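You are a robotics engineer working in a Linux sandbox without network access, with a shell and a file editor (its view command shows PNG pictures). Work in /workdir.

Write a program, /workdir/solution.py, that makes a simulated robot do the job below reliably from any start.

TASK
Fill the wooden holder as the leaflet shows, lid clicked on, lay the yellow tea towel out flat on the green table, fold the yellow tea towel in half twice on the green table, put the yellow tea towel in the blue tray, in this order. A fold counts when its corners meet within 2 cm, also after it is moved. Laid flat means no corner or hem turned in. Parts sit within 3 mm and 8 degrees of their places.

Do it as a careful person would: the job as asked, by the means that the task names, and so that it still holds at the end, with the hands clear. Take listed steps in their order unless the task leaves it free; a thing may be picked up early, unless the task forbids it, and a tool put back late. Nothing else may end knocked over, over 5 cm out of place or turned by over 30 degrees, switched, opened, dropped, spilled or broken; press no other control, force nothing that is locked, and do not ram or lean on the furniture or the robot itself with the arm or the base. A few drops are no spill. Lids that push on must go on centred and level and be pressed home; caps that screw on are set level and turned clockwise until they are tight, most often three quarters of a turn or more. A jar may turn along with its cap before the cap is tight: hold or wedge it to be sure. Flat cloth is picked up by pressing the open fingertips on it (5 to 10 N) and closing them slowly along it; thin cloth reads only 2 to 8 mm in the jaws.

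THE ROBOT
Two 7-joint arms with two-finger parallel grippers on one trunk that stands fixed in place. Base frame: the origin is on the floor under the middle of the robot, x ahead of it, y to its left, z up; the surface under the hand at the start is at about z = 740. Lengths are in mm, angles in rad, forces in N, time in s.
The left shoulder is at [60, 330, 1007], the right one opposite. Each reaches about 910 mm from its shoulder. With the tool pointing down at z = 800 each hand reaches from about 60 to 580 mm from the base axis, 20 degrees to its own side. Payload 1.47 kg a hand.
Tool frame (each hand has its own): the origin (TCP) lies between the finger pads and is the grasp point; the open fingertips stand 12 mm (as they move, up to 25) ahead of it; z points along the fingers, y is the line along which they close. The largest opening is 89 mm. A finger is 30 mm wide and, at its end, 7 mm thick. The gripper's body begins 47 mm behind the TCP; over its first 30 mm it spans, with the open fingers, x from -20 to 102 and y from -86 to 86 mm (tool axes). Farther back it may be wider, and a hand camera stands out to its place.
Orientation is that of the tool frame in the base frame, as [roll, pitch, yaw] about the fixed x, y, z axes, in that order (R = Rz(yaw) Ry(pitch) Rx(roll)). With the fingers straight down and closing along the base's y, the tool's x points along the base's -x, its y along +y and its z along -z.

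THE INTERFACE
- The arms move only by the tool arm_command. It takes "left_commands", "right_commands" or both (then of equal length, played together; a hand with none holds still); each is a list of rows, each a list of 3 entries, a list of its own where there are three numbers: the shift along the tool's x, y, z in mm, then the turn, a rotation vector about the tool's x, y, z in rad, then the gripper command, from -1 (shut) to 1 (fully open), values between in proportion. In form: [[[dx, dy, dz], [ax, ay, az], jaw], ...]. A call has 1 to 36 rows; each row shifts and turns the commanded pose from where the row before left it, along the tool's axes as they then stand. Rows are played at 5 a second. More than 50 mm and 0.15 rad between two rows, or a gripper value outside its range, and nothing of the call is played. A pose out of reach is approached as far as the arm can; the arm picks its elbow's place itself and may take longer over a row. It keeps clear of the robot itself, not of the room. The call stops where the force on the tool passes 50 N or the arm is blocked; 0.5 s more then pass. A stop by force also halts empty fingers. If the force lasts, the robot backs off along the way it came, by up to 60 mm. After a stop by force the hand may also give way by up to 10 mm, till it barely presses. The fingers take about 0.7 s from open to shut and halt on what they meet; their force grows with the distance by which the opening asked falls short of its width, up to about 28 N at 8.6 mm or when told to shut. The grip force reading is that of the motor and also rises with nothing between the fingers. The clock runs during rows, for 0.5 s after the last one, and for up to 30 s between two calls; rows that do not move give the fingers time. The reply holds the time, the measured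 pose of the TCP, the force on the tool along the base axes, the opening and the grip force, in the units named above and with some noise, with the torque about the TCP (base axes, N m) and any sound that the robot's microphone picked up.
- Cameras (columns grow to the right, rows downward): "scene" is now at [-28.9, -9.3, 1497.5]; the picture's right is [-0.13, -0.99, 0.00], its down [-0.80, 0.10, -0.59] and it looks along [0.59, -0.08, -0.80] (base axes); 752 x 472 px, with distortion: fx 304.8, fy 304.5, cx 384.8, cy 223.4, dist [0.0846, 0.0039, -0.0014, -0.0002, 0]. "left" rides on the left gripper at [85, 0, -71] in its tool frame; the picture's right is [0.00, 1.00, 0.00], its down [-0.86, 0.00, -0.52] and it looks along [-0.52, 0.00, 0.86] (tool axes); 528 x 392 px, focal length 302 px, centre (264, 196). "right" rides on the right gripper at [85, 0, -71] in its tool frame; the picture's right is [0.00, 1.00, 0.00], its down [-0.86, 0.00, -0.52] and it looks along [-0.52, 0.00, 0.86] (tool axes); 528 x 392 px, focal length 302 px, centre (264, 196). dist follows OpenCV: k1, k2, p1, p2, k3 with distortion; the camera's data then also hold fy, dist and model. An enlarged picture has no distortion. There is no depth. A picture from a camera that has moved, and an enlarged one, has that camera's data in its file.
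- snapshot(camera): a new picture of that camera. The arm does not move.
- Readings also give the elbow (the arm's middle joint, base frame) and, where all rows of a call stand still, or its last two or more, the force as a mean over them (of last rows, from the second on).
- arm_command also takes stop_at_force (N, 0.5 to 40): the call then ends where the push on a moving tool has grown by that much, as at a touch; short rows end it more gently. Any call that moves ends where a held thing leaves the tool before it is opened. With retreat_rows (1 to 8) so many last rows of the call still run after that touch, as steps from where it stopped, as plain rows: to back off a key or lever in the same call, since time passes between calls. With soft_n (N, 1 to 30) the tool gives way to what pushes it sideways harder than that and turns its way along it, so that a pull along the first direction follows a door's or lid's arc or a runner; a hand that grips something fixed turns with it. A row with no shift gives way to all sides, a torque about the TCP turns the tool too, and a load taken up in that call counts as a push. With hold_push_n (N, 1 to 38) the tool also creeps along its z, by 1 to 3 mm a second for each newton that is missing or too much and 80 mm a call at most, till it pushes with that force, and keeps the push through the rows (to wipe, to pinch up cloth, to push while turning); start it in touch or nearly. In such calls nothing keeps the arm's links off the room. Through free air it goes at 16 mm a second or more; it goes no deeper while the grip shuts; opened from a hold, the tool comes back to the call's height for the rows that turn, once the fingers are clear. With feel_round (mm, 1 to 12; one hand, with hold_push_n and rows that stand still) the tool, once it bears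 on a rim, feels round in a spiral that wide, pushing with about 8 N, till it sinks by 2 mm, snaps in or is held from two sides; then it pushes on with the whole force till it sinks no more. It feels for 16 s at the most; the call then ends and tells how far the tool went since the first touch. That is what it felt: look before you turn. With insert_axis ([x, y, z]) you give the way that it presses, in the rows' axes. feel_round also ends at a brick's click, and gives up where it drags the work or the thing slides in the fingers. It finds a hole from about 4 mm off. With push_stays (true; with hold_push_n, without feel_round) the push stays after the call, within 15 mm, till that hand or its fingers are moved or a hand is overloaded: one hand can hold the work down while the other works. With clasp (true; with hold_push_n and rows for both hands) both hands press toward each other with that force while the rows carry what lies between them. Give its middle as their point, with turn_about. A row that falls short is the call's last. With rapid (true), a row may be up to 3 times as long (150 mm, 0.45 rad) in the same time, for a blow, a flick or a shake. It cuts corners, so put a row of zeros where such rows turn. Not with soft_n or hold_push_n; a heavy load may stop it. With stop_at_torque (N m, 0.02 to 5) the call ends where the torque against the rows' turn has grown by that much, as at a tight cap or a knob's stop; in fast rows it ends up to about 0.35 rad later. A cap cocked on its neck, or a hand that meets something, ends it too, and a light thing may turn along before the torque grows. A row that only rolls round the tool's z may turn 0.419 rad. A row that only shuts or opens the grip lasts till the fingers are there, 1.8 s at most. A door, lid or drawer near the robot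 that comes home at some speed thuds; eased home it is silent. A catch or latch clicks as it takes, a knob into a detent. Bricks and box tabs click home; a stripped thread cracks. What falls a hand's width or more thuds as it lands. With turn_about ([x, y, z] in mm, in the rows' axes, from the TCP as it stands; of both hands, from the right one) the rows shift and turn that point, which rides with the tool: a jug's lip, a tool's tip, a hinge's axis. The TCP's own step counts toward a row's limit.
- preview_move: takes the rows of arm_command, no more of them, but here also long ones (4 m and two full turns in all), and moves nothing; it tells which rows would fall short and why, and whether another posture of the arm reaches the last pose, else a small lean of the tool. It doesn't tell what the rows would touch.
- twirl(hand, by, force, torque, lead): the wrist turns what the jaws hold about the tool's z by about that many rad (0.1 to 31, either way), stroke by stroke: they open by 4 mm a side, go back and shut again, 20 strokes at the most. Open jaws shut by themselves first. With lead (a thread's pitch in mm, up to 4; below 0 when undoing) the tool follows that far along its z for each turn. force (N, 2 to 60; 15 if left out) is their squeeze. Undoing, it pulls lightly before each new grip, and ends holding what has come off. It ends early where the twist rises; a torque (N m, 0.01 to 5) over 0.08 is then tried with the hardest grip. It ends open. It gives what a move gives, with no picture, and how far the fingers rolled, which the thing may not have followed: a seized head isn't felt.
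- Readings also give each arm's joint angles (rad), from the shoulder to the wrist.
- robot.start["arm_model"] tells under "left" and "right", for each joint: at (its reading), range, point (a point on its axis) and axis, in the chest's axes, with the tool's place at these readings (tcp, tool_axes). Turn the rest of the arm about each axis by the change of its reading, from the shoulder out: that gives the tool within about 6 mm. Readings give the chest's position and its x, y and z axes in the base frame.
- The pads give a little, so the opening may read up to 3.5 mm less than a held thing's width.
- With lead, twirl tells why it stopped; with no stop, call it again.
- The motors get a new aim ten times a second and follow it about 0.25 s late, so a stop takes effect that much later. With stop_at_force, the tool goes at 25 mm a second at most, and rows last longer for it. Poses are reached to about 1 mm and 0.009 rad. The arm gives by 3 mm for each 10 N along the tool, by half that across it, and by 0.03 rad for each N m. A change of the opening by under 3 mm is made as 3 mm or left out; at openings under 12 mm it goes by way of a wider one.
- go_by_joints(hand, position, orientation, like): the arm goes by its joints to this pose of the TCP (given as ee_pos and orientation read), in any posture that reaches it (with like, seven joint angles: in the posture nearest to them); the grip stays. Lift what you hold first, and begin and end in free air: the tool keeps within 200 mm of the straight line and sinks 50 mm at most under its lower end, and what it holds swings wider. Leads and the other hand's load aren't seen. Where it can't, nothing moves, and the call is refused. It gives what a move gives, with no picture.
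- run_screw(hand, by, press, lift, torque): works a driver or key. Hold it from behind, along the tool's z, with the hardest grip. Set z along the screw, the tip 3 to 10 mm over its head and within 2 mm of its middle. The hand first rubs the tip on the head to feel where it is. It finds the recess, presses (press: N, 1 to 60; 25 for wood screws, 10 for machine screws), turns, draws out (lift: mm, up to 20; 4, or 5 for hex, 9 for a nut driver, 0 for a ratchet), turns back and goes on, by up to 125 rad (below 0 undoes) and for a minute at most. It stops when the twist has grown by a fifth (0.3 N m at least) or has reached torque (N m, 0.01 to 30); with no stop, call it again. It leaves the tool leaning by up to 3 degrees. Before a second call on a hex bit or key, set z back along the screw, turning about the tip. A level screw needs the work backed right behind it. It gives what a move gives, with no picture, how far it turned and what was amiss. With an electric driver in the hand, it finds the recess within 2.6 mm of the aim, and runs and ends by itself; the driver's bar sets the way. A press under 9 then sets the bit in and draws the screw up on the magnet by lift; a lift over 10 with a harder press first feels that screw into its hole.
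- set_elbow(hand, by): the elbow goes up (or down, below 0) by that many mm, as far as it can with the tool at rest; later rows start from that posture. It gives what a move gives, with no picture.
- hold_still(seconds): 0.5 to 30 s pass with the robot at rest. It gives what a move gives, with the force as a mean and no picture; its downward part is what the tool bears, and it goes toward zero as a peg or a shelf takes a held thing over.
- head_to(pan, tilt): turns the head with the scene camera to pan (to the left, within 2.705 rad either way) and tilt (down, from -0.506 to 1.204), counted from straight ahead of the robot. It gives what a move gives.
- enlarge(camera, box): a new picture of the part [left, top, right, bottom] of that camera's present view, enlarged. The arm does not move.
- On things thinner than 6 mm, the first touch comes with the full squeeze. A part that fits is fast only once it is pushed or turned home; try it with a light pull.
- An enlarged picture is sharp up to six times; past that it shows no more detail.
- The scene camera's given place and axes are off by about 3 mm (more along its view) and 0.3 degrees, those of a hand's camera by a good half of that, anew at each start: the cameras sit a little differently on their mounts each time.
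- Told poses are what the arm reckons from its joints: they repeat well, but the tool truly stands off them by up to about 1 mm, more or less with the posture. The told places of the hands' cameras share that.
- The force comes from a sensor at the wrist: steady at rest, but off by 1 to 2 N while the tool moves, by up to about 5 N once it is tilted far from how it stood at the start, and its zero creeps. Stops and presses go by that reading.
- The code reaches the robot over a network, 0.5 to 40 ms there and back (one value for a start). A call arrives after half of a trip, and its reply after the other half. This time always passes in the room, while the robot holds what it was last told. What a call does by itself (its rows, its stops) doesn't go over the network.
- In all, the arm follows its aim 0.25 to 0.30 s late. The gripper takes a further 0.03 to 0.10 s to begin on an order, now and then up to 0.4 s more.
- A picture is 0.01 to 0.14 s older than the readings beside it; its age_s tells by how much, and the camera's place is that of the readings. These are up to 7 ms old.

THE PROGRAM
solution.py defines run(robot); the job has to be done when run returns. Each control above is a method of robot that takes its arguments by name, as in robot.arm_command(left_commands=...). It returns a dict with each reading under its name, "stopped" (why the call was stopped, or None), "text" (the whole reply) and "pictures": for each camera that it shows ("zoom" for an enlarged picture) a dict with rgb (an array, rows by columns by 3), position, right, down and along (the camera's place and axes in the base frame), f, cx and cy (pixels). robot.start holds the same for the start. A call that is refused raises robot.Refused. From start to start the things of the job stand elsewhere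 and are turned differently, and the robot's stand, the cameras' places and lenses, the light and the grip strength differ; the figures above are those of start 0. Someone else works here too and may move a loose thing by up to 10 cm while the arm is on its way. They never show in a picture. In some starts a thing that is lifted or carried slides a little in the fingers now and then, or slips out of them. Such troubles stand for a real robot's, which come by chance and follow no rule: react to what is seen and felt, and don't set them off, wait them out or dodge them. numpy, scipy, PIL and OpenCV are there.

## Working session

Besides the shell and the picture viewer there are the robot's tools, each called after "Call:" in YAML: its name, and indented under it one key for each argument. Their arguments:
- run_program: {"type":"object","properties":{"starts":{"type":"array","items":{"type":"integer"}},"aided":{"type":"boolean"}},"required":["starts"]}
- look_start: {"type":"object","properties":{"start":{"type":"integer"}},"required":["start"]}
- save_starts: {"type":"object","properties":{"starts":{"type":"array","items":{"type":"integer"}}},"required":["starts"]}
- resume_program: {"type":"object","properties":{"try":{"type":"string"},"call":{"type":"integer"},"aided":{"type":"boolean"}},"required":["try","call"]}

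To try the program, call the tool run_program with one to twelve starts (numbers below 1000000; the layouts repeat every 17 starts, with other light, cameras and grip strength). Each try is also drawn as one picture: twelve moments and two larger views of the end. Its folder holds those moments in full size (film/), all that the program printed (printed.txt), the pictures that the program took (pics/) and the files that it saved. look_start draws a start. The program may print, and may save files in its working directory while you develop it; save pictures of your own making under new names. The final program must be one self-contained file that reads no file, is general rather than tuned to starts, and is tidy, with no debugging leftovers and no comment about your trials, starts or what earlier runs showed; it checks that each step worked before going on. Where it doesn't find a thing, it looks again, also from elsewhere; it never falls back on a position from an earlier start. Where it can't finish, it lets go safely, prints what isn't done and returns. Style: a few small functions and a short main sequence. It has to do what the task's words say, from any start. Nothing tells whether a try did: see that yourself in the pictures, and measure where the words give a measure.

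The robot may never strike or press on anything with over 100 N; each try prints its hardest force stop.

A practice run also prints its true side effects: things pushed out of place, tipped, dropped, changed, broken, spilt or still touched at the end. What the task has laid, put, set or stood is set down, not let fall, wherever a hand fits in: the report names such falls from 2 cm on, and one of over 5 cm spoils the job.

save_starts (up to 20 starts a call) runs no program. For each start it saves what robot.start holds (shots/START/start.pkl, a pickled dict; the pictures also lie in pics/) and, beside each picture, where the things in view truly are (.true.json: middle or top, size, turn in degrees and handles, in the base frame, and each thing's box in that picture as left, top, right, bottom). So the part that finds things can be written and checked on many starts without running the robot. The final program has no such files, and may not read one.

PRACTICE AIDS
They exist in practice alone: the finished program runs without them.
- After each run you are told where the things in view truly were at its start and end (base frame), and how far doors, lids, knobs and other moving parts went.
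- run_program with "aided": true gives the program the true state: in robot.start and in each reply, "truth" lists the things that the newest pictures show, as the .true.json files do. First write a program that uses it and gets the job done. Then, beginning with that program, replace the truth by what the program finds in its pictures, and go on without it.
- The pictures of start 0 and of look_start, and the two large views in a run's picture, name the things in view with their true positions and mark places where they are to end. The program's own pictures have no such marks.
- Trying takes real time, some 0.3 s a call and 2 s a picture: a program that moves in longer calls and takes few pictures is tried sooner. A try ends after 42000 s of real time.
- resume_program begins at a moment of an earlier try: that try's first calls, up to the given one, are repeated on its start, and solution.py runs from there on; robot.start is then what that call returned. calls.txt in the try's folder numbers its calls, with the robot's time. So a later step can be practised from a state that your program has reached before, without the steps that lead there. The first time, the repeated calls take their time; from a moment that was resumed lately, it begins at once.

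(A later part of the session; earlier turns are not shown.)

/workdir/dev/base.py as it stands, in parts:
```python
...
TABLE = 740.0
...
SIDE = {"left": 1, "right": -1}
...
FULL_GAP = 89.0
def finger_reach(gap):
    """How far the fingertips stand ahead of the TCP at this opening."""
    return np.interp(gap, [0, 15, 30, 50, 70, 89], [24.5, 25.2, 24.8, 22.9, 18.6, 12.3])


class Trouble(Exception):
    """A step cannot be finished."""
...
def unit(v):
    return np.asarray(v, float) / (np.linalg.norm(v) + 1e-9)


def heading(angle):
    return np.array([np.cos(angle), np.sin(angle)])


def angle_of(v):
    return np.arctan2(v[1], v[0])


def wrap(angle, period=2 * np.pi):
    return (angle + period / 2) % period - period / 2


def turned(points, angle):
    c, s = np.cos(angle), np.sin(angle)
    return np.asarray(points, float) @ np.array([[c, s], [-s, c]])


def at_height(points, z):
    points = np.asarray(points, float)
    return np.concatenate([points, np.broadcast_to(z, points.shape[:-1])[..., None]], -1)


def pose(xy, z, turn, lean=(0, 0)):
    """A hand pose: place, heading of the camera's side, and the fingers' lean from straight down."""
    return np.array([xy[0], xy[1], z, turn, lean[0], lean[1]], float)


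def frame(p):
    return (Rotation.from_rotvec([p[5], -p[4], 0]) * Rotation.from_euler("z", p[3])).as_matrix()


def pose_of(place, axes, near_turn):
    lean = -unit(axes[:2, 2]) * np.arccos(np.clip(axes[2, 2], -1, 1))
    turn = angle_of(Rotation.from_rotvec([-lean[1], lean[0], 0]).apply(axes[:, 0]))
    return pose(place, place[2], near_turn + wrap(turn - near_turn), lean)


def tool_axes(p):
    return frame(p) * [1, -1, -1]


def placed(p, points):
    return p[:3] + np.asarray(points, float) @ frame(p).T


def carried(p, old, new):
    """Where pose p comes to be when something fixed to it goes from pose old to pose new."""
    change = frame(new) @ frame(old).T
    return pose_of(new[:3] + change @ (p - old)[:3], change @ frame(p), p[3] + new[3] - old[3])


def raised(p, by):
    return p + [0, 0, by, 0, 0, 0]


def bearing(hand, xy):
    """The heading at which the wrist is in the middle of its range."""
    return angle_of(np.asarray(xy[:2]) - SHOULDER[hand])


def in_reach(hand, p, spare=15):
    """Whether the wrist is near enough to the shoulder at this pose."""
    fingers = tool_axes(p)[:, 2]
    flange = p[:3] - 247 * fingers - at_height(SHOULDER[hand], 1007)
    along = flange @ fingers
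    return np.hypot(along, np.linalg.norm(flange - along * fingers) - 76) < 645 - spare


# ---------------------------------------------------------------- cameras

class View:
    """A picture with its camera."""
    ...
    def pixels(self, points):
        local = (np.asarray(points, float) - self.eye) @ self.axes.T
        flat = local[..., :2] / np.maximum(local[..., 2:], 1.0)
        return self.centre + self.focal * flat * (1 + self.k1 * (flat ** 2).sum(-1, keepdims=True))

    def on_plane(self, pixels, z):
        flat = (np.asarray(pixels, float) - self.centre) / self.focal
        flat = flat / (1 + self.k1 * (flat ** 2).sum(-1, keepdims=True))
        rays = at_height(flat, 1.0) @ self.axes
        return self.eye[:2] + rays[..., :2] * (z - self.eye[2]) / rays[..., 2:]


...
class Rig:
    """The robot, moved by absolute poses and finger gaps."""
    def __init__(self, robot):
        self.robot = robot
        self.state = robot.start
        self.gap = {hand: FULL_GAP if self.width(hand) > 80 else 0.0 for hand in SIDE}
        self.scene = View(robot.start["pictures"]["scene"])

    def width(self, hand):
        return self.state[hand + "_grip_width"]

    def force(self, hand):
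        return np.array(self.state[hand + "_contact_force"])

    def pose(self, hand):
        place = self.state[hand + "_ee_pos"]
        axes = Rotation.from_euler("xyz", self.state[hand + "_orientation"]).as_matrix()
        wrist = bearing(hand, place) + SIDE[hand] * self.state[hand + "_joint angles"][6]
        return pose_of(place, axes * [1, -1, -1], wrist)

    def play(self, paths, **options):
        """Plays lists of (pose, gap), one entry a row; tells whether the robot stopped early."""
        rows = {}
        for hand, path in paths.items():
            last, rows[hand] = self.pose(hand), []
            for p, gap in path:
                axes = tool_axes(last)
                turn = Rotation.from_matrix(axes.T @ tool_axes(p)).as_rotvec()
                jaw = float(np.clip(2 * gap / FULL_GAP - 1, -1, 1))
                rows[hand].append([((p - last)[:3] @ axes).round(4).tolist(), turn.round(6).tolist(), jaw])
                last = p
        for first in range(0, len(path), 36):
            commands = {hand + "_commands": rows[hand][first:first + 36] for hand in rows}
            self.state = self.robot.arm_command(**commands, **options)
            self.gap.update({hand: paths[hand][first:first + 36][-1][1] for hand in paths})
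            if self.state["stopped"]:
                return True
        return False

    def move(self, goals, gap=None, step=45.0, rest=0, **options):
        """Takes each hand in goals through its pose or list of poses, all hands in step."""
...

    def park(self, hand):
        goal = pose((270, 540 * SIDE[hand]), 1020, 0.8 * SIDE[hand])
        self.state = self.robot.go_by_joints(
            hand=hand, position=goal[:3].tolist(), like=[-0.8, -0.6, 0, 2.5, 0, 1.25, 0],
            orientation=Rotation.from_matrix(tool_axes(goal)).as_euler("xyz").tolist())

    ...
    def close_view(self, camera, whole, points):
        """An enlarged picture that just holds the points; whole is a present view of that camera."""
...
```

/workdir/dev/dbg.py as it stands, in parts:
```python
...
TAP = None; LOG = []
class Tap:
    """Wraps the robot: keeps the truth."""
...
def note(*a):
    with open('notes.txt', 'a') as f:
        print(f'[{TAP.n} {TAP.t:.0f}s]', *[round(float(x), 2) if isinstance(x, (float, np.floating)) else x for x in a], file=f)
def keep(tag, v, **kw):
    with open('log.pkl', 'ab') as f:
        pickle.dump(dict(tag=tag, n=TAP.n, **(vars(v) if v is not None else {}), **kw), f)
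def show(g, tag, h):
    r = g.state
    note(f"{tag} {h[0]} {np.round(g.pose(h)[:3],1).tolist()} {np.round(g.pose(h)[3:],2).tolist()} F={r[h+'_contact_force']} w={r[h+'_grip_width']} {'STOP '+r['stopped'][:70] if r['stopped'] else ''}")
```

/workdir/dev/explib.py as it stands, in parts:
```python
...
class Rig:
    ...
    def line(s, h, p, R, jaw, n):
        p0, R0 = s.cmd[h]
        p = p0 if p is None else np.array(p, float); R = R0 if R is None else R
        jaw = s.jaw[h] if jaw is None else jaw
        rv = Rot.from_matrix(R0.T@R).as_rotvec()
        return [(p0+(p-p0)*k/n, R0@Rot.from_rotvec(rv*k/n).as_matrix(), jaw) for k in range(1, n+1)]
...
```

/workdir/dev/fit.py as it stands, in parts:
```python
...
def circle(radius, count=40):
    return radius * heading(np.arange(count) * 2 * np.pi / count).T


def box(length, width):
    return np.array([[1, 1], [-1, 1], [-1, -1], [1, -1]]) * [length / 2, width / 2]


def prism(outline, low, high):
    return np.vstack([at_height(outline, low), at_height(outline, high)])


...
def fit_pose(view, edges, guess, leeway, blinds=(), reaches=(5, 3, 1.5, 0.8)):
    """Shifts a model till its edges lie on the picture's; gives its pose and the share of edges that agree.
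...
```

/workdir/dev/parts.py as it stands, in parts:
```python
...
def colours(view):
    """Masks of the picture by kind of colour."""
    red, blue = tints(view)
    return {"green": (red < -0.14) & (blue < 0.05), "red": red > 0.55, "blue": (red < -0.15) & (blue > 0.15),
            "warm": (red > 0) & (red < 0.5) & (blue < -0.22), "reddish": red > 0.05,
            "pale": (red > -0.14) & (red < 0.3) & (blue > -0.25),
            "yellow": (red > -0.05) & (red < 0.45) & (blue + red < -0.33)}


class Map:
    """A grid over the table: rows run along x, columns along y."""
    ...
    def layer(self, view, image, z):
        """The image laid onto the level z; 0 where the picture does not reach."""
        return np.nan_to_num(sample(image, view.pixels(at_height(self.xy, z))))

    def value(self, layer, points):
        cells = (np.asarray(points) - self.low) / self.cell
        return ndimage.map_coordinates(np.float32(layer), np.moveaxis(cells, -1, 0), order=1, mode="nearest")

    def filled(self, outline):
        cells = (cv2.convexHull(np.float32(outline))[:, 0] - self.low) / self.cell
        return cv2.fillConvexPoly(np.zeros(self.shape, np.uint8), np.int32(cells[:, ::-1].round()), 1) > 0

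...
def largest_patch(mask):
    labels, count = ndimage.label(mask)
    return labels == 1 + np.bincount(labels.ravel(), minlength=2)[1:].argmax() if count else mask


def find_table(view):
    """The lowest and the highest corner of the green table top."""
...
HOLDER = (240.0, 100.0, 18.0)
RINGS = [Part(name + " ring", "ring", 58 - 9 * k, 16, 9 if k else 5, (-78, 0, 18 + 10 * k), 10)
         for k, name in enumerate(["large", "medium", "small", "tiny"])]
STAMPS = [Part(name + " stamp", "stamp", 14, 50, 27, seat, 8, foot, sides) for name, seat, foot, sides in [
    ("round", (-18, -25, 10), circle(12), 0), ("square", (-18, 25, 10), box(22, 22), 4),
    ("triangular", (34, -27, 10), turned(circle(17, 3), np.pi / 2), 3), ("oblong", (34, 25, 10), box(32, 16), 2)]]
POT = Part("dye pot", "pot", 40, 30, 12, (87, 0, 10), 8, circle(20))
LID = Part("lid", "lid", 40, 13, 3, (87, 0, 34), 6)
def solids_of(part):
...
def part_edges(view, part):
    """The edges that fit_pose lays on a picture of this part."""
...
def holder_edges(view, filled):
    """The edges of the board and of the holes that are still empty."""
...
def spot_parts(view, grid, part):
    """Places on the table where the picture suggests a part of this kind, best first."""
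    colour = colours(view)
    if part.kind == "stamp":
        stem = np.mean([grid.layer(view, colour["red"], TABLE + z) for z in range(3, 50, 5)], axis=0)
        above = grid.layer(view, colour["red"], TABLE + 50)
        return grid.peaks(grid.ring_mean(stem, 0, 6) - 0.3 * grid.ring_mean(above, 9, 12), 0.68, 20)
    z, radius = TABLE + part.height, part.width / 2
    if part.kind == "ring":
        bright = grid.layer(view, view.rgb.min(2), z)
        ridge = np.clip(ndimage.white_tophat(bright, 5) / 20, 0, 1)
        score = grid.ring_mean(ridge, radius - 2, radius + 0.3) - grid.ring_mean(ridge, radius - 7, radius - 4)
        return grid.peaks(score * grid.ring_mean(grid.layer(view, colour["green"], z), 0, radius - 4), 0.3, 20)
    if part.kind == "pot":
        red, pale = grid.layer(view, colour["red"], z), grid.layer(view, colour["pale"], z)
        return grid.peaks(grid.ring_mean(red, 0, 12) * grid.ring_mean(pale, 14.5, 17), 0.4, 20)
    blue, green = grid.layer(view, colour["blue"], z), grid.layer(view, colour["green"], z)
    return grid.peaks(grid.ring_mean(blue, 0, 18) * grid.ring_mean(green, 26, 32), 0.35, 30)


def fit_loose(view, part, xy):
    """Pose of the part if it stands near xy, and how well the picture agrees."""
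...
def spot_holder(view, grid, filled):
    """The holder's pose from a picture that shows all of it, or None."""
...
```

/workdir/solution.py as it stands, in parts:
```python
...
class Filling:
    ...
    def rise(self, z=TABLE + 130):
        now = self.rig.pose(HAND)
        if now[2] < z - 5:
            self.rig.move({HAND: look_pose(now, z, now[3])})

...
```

View /workdir/view/m.png

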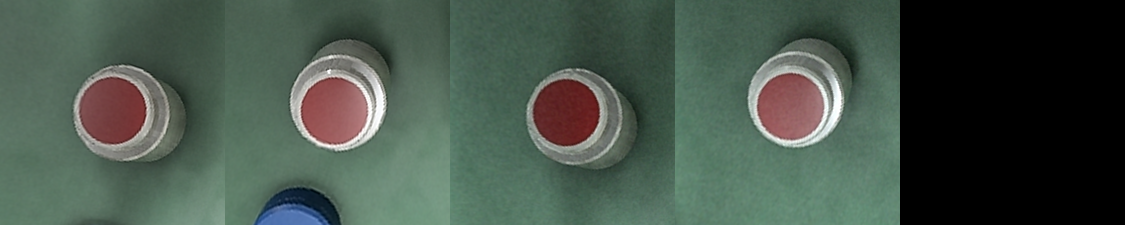

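```bash
cd /workdir/dev; python3 - <<'E'
s=open('parts.py').read()
s=s.replace('''"reddish": red > 0.05,
            "pale": (red > -0.14) & (red < 0.3) & (blue > -0.25),''','''"reddish": red > 0.05,
            "pink": (red > 0.17) & (blue > -0.25), "pale": (red > -0.14) & (red < 0.2) & (blue > -0.25),''')
s=s.replace('''red, pale = grid.layer(view, colour["red"], z), grid.layer(view, colour["pale"], z)''','''red, pale = grid.layer(view, colour["pink"], z), grid.layer(view, colour["pale"], z)''')
open('parts.py','w').write(s)

s=open('base.py').read()
s=s.replace('''# ---------------------------------------------------------------- cameras
''','''def upright(hand, xy, z, turn=None):
    """A pose in reach, with the fingers as near to upright as may be."""
    outward = bearing(hand, xy)
    turn = outward if turn is None else outward + wrap(turn - outward)
    poses = [pose(xy, z, turn, lean * heading(outward)) for lean in np.arange(0, 1.0, 0.05)]
    return next((p for p in poses if in_reach(hand, p)), poses[-1])


# ---------------------------------------------------------------- cameras
''')
s=s.replace('''    def park(self, hand):''','''    def rise(self, hand, z=TABLE + 130):
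        now = self.pose(hand)
        if now[2] < z - 5:
            self.move({hand: upright(hand, now, z, now[3])})

    def look(self, hand, xy, height):
        """The hand camera's view from above a place, with the fingers open."""
        self.rise(hand)
        self.move({hand: upright(hand, xy, TABLE + height)}, gap=FULL_GAP, rest=1)
        return self.view(hand)

    def park(self, hand):''')
s=s.replace('''        goal = pose((270, 540 * SIDE[hand]), 1020, 0.8 * SIDE[hand])
''','''        self.rise(hand)
        goal = pose((270, 540 * SIDE[hand]), 1020, 0.8 * SIDE[hand])
''')
open('base.py','w').write(s)
E
cat > holder.py <<'E'


# ---------------------------------------------------------------- filling the holder

HAND = "left"
CLEAR = TABLE + 80  # a carried part's underside passes over everything at this height


def finger_blinds(rig):
    """Solids that hold the two fingers."""
    hand, gap = rig.pose(HAND), rig.width(HAND)
    finger = prism(box(37, 22), -finger_reach(gap) - 2, 40)
    return [placed(hand, finger + [0, side * (gap / 2 + 9), 0]) for side in (-1, 1)]


def grasp_pose(part, at, turn, pitch):
    """The hand's pose when it holds the part that stands at `at`."""
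    tips = pose(at, at[2] + part.tips + 15 * np.sin(pitch) * (part.tips < 10), turn, pitch * heading(turn))
    return pose_of(placed(tips, [0, 0, finger_reach(part.width)]), frame(tips), turn)


def room_around(view, part, at, table):
    """A map of how far the table is free around a part."""
    grid = Map(at[:2] - 90, at[:2] + 90, 1.5)
    taken = grid.layer(view, ~colours(view)["green"], TABLE + 15) > 0.5
    taken &= ((grid.xy > table[0] + 15) & (grid.xy < table[1] - 15)).all(-1)
    for solid in solids_of(part):
        own = view.on_plane(view.pixels(placed(at, solid)), TABLE + 15)
        taken &= ~ndimage.binary_dilation(grid.filled(own), iterations=3)
    taken[0, 0] = True
    return grid, ndimage.distance_transform_edt(~taken) * grid.cell


class Filling:
    """Puts the parts into the holder, with the left hand."""

    def __init__(self, rig, table):
        self.rig, self.table = rig, table
        self.filled, self.spots, self.holder = [], {}, None

    def overviews(self):
        """Views of the parts' side of the table: the head's first, then the hand's from several places."""
        rig, (low, high) = self.rig, self.table
        rig.park(HAND)
        area = np.array([[low[0], high[1]], [low[0], high[1] - 700], [low[0] + 480, high[1] - 350]])
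        yield rig.close_view("scene", rig.view("scene"), at_height(area, TABLE))
        for ahead, across in [(120, 170), (330, 170), (330, 430), (120, 430), (120, 700)]:
            yield rig.look(HAND, (min(low[0] + ahead, 650), high[1] - across), 260)

    def seat(self, part):
        return pose_of(placed(self.holder, part.seat), frame(self.holder), self.holder[3])

    def is_loose(self, xy):
        inside = (abs(turned(xy - self.holder[:2], -self.holder[3])) < np.array(HOLDER[:2]) / 2).all()
        return not inside and (xy > self.table[0] - 25).all() and (xy < self.table[1] + 25).all()

    def survey(self, view):
        """Notes where the view shows the parts that are still to go in."""
        grid = Map(self.table[0] + [-25, 350], self.table[1] + [-100, 25], 1.25)
        for part in RINGS + [STAMPS[0], POT, LID]:
            if part.kind == "stamp" or part not in self.filled:
                self.spots[self.key(part)] = [xy for xy in spot_parts(view, grid, part) if self.is_loose(xy)][:6]

    @staticmethod
    def key(part):
        return part.kind if part.kind == "stamp" else part.name

    def find_holder(self):
        """Fixes the holder's pose with the hand's camera, starting where it was seen last."""
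        rig, views, guess = self.rig, self.overviews(), self.holder
        while True:
            if guess is not None:
                rig.rise(HAND, TABLE + 160)
                rig.move({HAND: upright(HAND, guess, TABLE + 210)}, rest=1)
                found = spot_holder(rig.view(HAND), Map(guess[:2] - 260, guess[:2] + 260, 4), self.filled)
                note("holder", guess, found)
                if found is not None:
                    self.holder = found
                    return
            view = next(views, None)
            if view is None:
                raise Trouble("the holder is nowhere to be seen")
            guess = spot_holder(view, Map(*self.table, 4), self.filled)
            if guess is not None and self.holder is None:
                self.holder = guess
                self.survey(view)

    def inspect(self, xy, parts):
        """Looks at a place from above; gives (part, pose, view) if one of the parts stands there or near."""
        for _ in range(2):
            view = self.rig.look(HAND, xy, 130)
            near = [spot for spot in spot_parts(view, Map(xy - 140, xy + 140, 1.25), parts[0]) if self.is_loose(spot)]
            if not near:
                note("nothing at", xy, parts[0].name)
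                return None
            last, xy = xy, min(near, key=lambda spot: np.linalg.norm(spot - xy))
            if np.linalg.norm(xy - last) < 30:
                break
        close = self.rig.close_view(HAND, view, prism(box(75, 75) + xy, TABLE, TABLE + 50))
        p, share, part = max(((*fit_loose(close, part, xy), part) for part in parts), key=lambda fit: fit[1])
        note("inspect", part.name, p[:4], share)
        return (part, pose(p, TABLE, p[3]), view) if share > (0.75 if part.kind == "stamp" else 0.55) else None

    def find(self, parts):
        views = self.overviews()
        while True:
            spots = self.spots.get(self.key(parts[0]), [])
            while spots:
                if found := self.inspect(spots.pop(0), parts):
                    return found
            view = next(views, None)
            if view is None:
                raise Trouble(f"the {parts[0].name} is nowhere to be seen")
            self.survey(view)

    def choose_grasp(self, part, at, view):
        """The hand's pose on the part: with room for the fingers, and in reach here and over the seat."""
        grid, room = room_around(view, part, at, self.table)
        fingers = np.array([[x, side * (part.width / 2 + y)] for x in range(-16, 17, 4) for y in (5, 12, 19)
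                            for side in (-1, 1)])
        choices = []
        for twist in np.arange(-2.0, 2.01, 0.1):
            turn = bearing(HAND, at) + twist
            for pitch in np.arange(0, 0.4, 0.04):
                grasp = grasp_pose(part, at, turn, pitch)
                over = carried(grasp, at, self.goal(part, at, grasp))
                if in_reach(HAND, raised(grasp, 70)) and in_reach(HAND, raised(over, 70)):
                    free = min(grid.value(room, turned(fingers, turn) + at[:2]).min(), 10)
                    choices.append((abs(twist) + abs(over[3] - bearing(HAND, over)) + 12 * pitch - free, grasp))
                    break
        if not choices:
            raise Trouble(f"the {part.name} is out of reach")
        return min(choices, key=lambda choice: choice[0])[1]

    def goal(self, part, held, hand):
        """The pose on its seat that the held part gets to with the wrist least turned."""
        seat = self.seat(part)
        turn = held[3] + bearing(HAND, seat) - hand[3]
        if part.sides:
            turn += wrap(seat[3] - turn, 2 * np.pi / part.sides)
        return pose_of(seat[:3], frame(pose(seat, 0, turn, seat[4:])), turn)

    def holds(self, part):
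        return abs(self.rig.width(HAND) - part.width + 1.5) < 4

    def pick(self, part, at, view):
        """Grips and lifts the part; gives its pose in the hand, or None."""
        rig, grasp = self.rig, self.choose_grasp(part, at, view)
        above = raised(grasp, part.height - part.tips + 12)
        rig.move({HAND: [raised(grasp, 70), above]}, gap=part.width + 18, step=30, rest=2)
        view = rig.view(HAND)
        seen, share = fit_pose(view, part_edges(view, part), at, [3, 3, 0, 0.1 * bool(part.sides), 0, 0],
                               finger_blinds(rig))
        note("pregrasp", (seen - at)[:4], share, grasp[3:])
        if share < 0.15 or np.linalg.norm(seen[:2] - at[:2]) > 5:
            return None
        grasp[:2] += seen[:2] - at[:2]
        if rig.move({HAND: grasp}, step=5, stop_at_force=6):
            note("BUMP")
            return None
        rig.move({HAND: grasp}, gap=part.width + 4, rest=1)
        rig.move({HAND: grasp}, gap=part.width - 10, rest=2)
        grasp = rig.pose(HAND)
        if not self.holds(part):
            note("EMPTY", rig.width(HAND))
            rig.move({HAND: grasp}, gap=part.width + 18, rest=2)
            return None
        rig.move({HAND: [raised(grasp, 8), raised(grasp, CLEAR - TABLE)]}, step=20)
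        across = heading(grasp[3] + np.pi / 2)
        seen[:2] -= (seen[:2] - grasp[:2]) @ across * across
        return carried(seen, grasp, rig.pose(HAND))

    def carry(self, held, to, **options):
        """Moves the held part to a pose; gives the pose that it has then."""
        hand = self.rig.pose(HAND)
        self.rig.move({HAND: carried(hand, held, to)}, **options)
        return carried(held, hand, self.rig.pose(HAND))

    def compare(self, part, held):
        """Fits the held part and the holder in one picture; gives the part's pose and whether the holder is there."""
        rig = self.rig
        view, blinds = rig.view(HAND), finger_blinds(rig)
        close = rig.close_view(HAND, view, placed(held, prism(circle(max(part.width, 36) / 2 + 6), 0, part.height)))
        seen, share = fit_pose(close, part_edges(close, part), held, [2, 2, 2, 0.1 * bool(part.sides), 0.03, 0.03],
                               blinds)
        blinds += [placed(seen, solid * [1.15, 1.15, 1]) for solid in solids_of(part)]
        blinds += [placed(self.seat(done), solid * [1.1, 1.1, 1]) for done in self.filled for solid in solids_of(done)]
        holder, agree = fit_pose(view, holder_edges(view, self.filled), self.holder, [5, 5, 2, 0.1, 0, 0], blinds,
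                                 reaches=(9, 5, 3, 1.5, 0.8))
        note("compare part", np.r_[(seen - held)[:3] @ frame(rig.pose(HAND)), np.degrees((seen - held)[3:])], round(share, 2),
             "holder", np.r_[(holder - self.holder)[:3], np.degrees((holder - self.holder)[3])], round(agree, 2))
        keep("compare", view, close=vars(close), held=held, seen=seen, holder=holder, guess=self.holder, blinds=blinds,
             part=part.name, hand=rig.pose(HAND), width=rig.width(HAND), filled=[p.name for p in self.filled])
        if agree > 0.45:
            self.holder = holder
        return seen if share > 0.3 else held, agree > 0.45

    def align(self, part, held):
        """Brings the held part just over its seat; gives its pose, or None if it has left the fingers."""
        rig, lifts = self.rig, [CLEAR - TABLE - part.seat[2], part.depth + 6]
        for _ in range(8):
            held = self.carry(held, raised(self.goal(part, held, rig.pose(HAND)), lifts[0]), step=30, rest=2)
            if not self.holds(part):
                note("SLIPPED", rig.width(HAND))
                return None
            held, there = self.compare(part, held)
            if not there:
                hand, lifts = rig.pose(HAND), [CLEAR - TABLE - part.seat[2], part.depth + 6]
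                self.find_holder()
                held = carried(held, hand, rig.pose(HAND))
                continue
            goal = self.goal(part, held, rig.pose(HAND))
            held = self.carry(held, raised(goal, held[2] - goal[2]), rest=1)
            lifts.pop(0)
            if not lifts:
                return held
        raise Trouble("the holder does not keep its place")

    def insert(self, part, held):
        """Lowers the part into its seat and lets go of it there; tells whether that worked."""
        rig = self.rig
        for _ in range(4):
            held = self.align(part, held)
            if held is None:
                return False
            goal = self.goal(part, held, rig.pose(HAND))
            held = self.carry(held, raised(goal, -3), step=1.5, stop_at_force=5)
            note("down", (held - goal)[:3])
            if 3.5 < held[2] - goal[2] < part.depth + 4:
                hand = rig.pose(HAND)
                rig.move({HAND: hand}, rest=4, hold_push_n=9, feel_round=3,
                         insert_axis=(-tool_axes(hand)[2]).tolist())
                held = carried(held, hand, rig.pose(HAND))
                note("FELT", (held - goal)[:3], rig.state["text"].split("head pan")[-1][24:])
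            if held[2] - goal[2] < 3.5 and self.holds(part):
                rig.move({HAND: rig.pose(HAND)}, gap=part.width + 10, rest=2)
                return True
            held = self.carry(held, raised(held, 30))
        raise Trouble(f"the {part.name} does not go into its seat")

    def click_lid(self):
        """Presses the lid home with the shut fingers."""
        rig = self.rig
        top = raised(self.seat(LID), LID.height)
        for _ in range(3):
            rig.rise(HAND, top[2] + 60)
            above = upright(HAND, top, top[2] + 45)
            above[:3] += top[:3] + [0, 0, 12] - placed(above, [0, 0, -finger_reach(0)])
            rig.move({HAND: above}, gap=0, rest=2)
            rig.sounds.clear()
            rig.move({HAND: raised(above, -20)}, step=1.5, stop_at_force=5)
            note("touch", (rig.pose(HAND) - above)[:3])
            rig.move({HAND: raised(rig.pose(HAND), -18)}, step=1, stop_at_force=40)
            note("pressed", (rig.pose(HAND) - above)[:3], rig.force(HAND), rig.sounds)
            rig.rise(HAND)
            if any("snap" in sound or "click" in sound for sound in rig.sounds):
                return
        raise Trouble("the lid did not click")

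    def place(self, parts):
        """Puts one of these parts into the holder."""
        for _ in range(6):
            part, at, view = self.find(parts)
            held = self.pick(part, at, view)
            if held is not None and self.insert(part, held):
                self.filled.append(part)
                return
            self.spots[self.key(part)].insert(0, at[:2])
        raise Trouble(f"the {part.name} is not in the holder")

    def fill(self):
        self.find_holder()
        for parts in [[ring] for ring in RINGS] + [STAMPS] * 4 + [[POT], [LID]]:
            self.place([part for part in parts if part not in self.filled])
        self.click_lid()
E
python3 - <<'E'
s=open('/workdir/dev/base.py').read()
s=s.replace('''        self.scene = View(robot.start["pictures"]["scene"])
''','''        self.sounds = []
''')
s=s.replace('''            self.gap.update(''','''            self.sounds += [line for line in self.state["text"].splitlines() if line.startswith("heard")]
            self.gap.update(''')
open('/workdir/dev/base.py','w').write(s)
E
cat > cloth0.py <<'E'


# ---- cloth experiment
def tips_pose(hand, xy, z, turn, lean=None, gap=40):
    p = upright(hand, xy, z + 25, turn) if lean is None else pose(xy, z, bearing(hand, xy) + wrap(turn - bearing(hand, xy)), lean)
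    p[:3] += np.r_[xy, z] - placed(p, [0, 0, -finger_reach(gap)])
    return p

def near_turn(hand, xy, turn):
    return bearing(hand, xy) + wrap(turn - bearing(hand, xy), np.pi)

def pinch(rig, spots, gap=40, high=90, rows=6):
    rig.move({h: raised(p, high) for h, p in spots.items()}, gap=gap)
    rig.move({h: raised(p, 12) for h, p in spots.items()}, step=25, rest=1)
    rig.move({h: raised(p, -6) for h, p in spots.items()}, step=4, stop_at_force=4)
    t0 = TAP.t
    rig.play({h: [(rig.pose(h), g) for g in list(np.linspace(gap, 0, rows)) + [0]] for h in spots}, hold_push_n=7)
    for h in spots: show(rig, f'pinched {TAP.t-t0:.1f}s', h)
    rig.move({h: raised(rig.pose(h), 40) for h in spots}, step=15)
    note('widths', [rig.width(h) for h in spots])

def towel_truth(rig, tag):
    v = rig.view('scene'); t = TAP.truth['yellow tea towel']
    note(tag, t['own_corners'], t['lies_open'], t['top_z'])
    keep(tag, v, truth=t)
    return np.array(t['own_corners']), v

def hand_pic(rig, h, tag):
    v = rig.view(h); keep(tag, v, truth=TAP.truth['yellow tea towel'], hand=rig.pose(h)); return v

def towel_mask(view, grid, z=TABLE + 3):
    c = colours(view)
    yellow = grid.layer(view, c['yellow'], z) > 0.5
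    cloth = grid.layer(view, c['yellow'] | c['pale'] | c['warm'], z) > 0.5
    n = int(14 / grid.cell)
    return largest_patch(ndimage.binary_opening(cloth & ndimage.binary_dilation(yellow, iterations=n)))

def lay_tip(rig, h, tip, table):
    """Lifts the towel clear and lays its lowest part down toward the other hand."""
    s = SIDE[h]
    now = rig.pose(h)
    top = upright(h, tip, TABLE + 570)
    rig.move({h: [upright(h, now, TABLE + 330, now[3]), top]}, step=35, rest=5)
    C, v = towel_truth(rig, 'hanging')
    rig.close_view('scene', v, at_height(box(300, 300) + tip, TABLE).tolist() + [top[:3].tolist()])
    low = C[:, 2].min() - TABLE
    z = TABLE + 570 - low
    rig.move({h: [upright(h, tip, z), upright(h, tip + [0, s * 300], z - 230)]}, step=25, rest=2)

def grab_tip(rig, h, tip, table):
    s = SIDE[h]
    rig.move({h: upright(h, tip + [0, s * 60], TABLE + 200)}, gap=FULL_GAP, rest=1)
    v = hand_pic(rig, h, 'tip')
    towel_truth(rig, 'tip laid')
    grid = Map((table[0][0] + 10, tip[1] - 250), tip + [170, 250], 1.5)
    pts = grid.xy[towel_mask(v, grid)]
    end = pts[np.argmax(pts[:, 1] * s)]
    near = pts[np.linalg.norm(pts - end, axis=1) < 50]
    d = unit(near.mean(0) - end)
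    note('tip', end, d)
    pinch(rig, {h: tips_pose(h, end + 22 * d, TABLE + 2, near_turn(h, end, angle_of(d)))}, high=50)
    hand_pic(rig, h, 'tip held')

def stretch(rig, mid, z, lo, turns):
    def at(d): return {h: upright(h, mid + [0, SIDE[h] * d / 2], z, turns[h]) for h in SIDE}
    rig.move(at(lo), step=30, rest=2)
    st = rig.move(at(620), step=5, stop_at_force=4)
    d = np.linalg.norm(rig.pose('left')[:3] - rig.pose('right')[:3])
    note('stretched', st, d, rig.force('left'), rig.force('right'))
    return d

def release(rig, hands):
    rig.move({h: rig.pose(h) for h in hands}, gap=44, rest=2)
    rig.move({h: raised(rig.pose(h), 60) for h in hands})

def experiment(rig, table):
    C, v = towel_truth(rig, 'start')
    mid = np.array(TAP.truth['yellow tea towel']['centre'][:2])
    tray = TAP.truth['tray']; ty = (turned(box(*tray['size']), np.radians(tray['yaw'])) + tray['top'][:2])[:, 1].max()
    x0 = table[0][0]
    grid = Map(mid - 200, mid + 200, 2)
    pts = grid.xy[towel_mask(rig.close_view('scene', v, at_height(box(400, 400) + mid, TABLE)), grid, TABLE + 12)]
    pts = pts[pts[:, 1] > ty + 50]
    end = pts[np.argmax((pts - mid) @ unit([-1, 1]))]; d = unit(mid - end)
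    h = 'left'
    rig.move({h: upright(h, end, TABLE + 200)}, gap=FULL_GAP, rest=1); hand_pic(rig, h, 'pile')
    pinch(rig, {h: tips_pose(h, end + 30 * d, TABLE + 25, near_turn(h, end, angle_of(d)))}, high=70) if False else None
    p = tips_pose(h, end + 30 * d, TABLE + 2, near_turn(h, end, angle_of(d)))
    rig.move({h: raised(p, 80)}, gap=44)
    rig.move({h: raised(p, -6)}, step=5, stop_at_force=5)
    rig.play({h: [(rig.pose(h), g) for g in list(np.linspace(44, 0, 6)) + [0]]}, hold_push_n=7); show(rig, 'pinched', h)
    tip = np.array([x0 + 150, max(ty + 110, -60)])
    lay_tip(rig, 'left', tip, table)
    grab_tip(rig, 'right', tip, table)
    # hand over
    r = rig.pose('right'); l = rig.pose('left')
    rig.move({'right': upright('right', r, TABLE + 300, r[3]), 'left': upright('left', l[:2] + [0, -40], TABLE + 200, l[3])}, step=30)
    rig.move({'left': rig.pose('left')}, gap=60, rest=3)
    rig.move({'left': upright('left', (x0 + 100, 450), TABLE + 300)})
    tip = np.array([x0 + 130, 60])
    lay_tip(rig, 'right', tip, table)
    grab_tip(rig, 'left', tip, table)
    mid = np.array([x0 + 200, max(ty + 240, 0)])
    turns = {h: rig.pose(h)[3] for h in SIDE}
    turns['right'] = np.pi / 2; turns['left'] = near_turn('left', rig.pose('left'), np.pi / 2) if False else turns['left']
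    turns['right'] = bearing('right', mid - [0, 250])
    d = stretch(rig, mid, TABLE + 330, 400, turns)
    C, v = towel_truth(rig, 'diagonal')
    rig.close_view('scene', v, prism(box(50, 600) + mid, TABLE, TABLE + 330))
    def at(x, z): return {h: upright(h, (x, mid[1] + SIDE[h] * (d - 8) / 2), z, turns[h]) for h in SIDE}
    a, b, c = at(x0 + 270, TABLE + 300), at(x0 + 270, TABLE + 260), at(x0 + 25, TABLE + 32)
    rig.move({h: [a[h], b[h], c[h]] for h in SIDE}, step=25, rest=2)
    C, v = towel_truth(rig, 'triangle')
    release(rig, SIDE)
    for h in SIDE: rig.park(h)
    C, v = towel_truth(rig, 'released')
    keep('released zoom', rig.close_view('scene', v, at_height(box(350, 620) + [x0 + 150, mid[1]], TABLE)), truth=TAP.truth['yellow tea towel'])
    # adjacent corners by truth
    o = np.argsort(C[:, 1])
    side = [np.linalg.norm(C[i] - C[(i + 1) % 4]) for i in range(4)]
    note('sides', np.array(side))
    ia = o[0]; ib = max([(ia + 1) % 4, (ia - 1) % 4], key=lambda i: C[i, 1])
    cen = np.array(TAP.truth['yellow tea towel']['centre'][:2])
    spots = {}
    for h, i in (('right', ia), ('left', ib)):
        dd = unit(cen - C[i, :2])
        rig.look(h, C[i, :2] + [20, 0], 200); hand_pic(rig, h, 'corner')
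        pinch(rig, {h: tips_pose(h, C[i, :2] + 22 * dd, TABLE + 2, near_turn(h, C[i], angle_of(dd)))}, high=50)
    turns = {h: bearing(h, mid + [0, SIDE[h] * 200]) for h in SIDE}
    d = stretch(rig, mid, TABLE + 400, 250, turns)
    C, v = towel_truth(rig, 'edge')
    rig.close_view('scene', v, prism(box(50, 600) + mid, TABLE, TABLE + 400))
    L = TABLE + 400 - C[:, 2].min()
    a, b, c = at(x0 + L, TABLE + 400), at(x0 + L, TABLE + L), at(x0 + 25, TABLE + 32)
    rig.move({h: [a[h], b[h], c[h]] for h in SIDE}, step=25, rest=2)
    release(rig, SIDE)
    for h in SIDE: rig.park(h)
    C, v = towel_truth(rig, 'flat')
    note('sides', np.array([np.linalg.norm(C[i] - C[(i + 1) % 4]) for i in range(4)]))
    keep('flat zoom', rig.close_view('scene', v, at_height(box(450, 620) + [x0 + 200, mid[1]], TABLE)), truth=TAP.truth['yellow tea towel'])
E
cat > e4.py <<'E'
def run(robot):
    robot = Tap(robot); rig = Rig(robot)
    rig.park('right'); rig.park('left')
    table = find_table(rig.view('scene'))
    f = Filling(rig, table)
    try:
        f.fill()
        rig.look('left', f.holder, 170)
    except Trouble as e:
        note('TROUBLE', e); print(e); return
    rig.park('left')
    note('PART1 DONE real', time.time()-robot.t0)
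    experiment(rig, table)
    note('real', time.time()-robot.t0)
E
cat base.py fit.py parts.py holder.py dbg.py cloth0.py e4.py > ../solution.py; python3 -m pyflakes ../solution.py; python3 m4.py 006_start5 006_start9 | tail -7
```

```text
  holder (array([-9.75, -3.58]), np.float64(0.8)) 0.32
   large:10 medium:12,162 small:8,167 tiny:6,150,301 dye:12 lid:15 round:8,9,8,11,9 1.13
   lar 0.99/0.99 | lar 0.98/0.98 | med 0.96/0.96 | med 1.00/1.00 | sma 0.99/0.99 | sma 1.00/1.00 | tin 0.85/0.85 | tin 0.89/0.89 | rou 0.94/0.47 | rou 1.00/0.46 | squ 0.92/0.57 | squ 1.00/0.59 | tri 1.00/0.57 | tri 1.00/0.56 | obl 1.00/0.53 | obl 1.00/0.51 | dye 0.92/0.92 | dye 0.88/0.88 | lid 0.97/0.97 | lid 0.96/0.96
006_start9 table err [-7.39 -4.  ] [5. 4.]
  holder (array([-6.02,  2.18]), np.float64(0.2)) 0.31
   large:4 medium:5,217 small:4,326 tiny:5,158 dye:6 lid:9 round:7,7,11,8,14,13 1.09
   lar 0.84/0.84 | lar 0.93/0.93 | med 0.95/0.95 | med 0.93/0.93 | sma 0.76/0.76 | sma 0.74/0.74 | tin 0.86/0.86 | tin 0.96/0.96 | rou 1.00/0.46 | rou 1.00/0.50 | squ 1.00/0.56 | squ 1.00/0.52 | tri 1.00/0.64 | tri 1.00/0.57 | obl 0.99/0.48 | obl 1.00/0.49 | dye 0.92/0.92 | dye 0.91/0.91 | lid 0.95/0.95 | lid 0.96/0.96
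python3.13: No module named pyflakes
```

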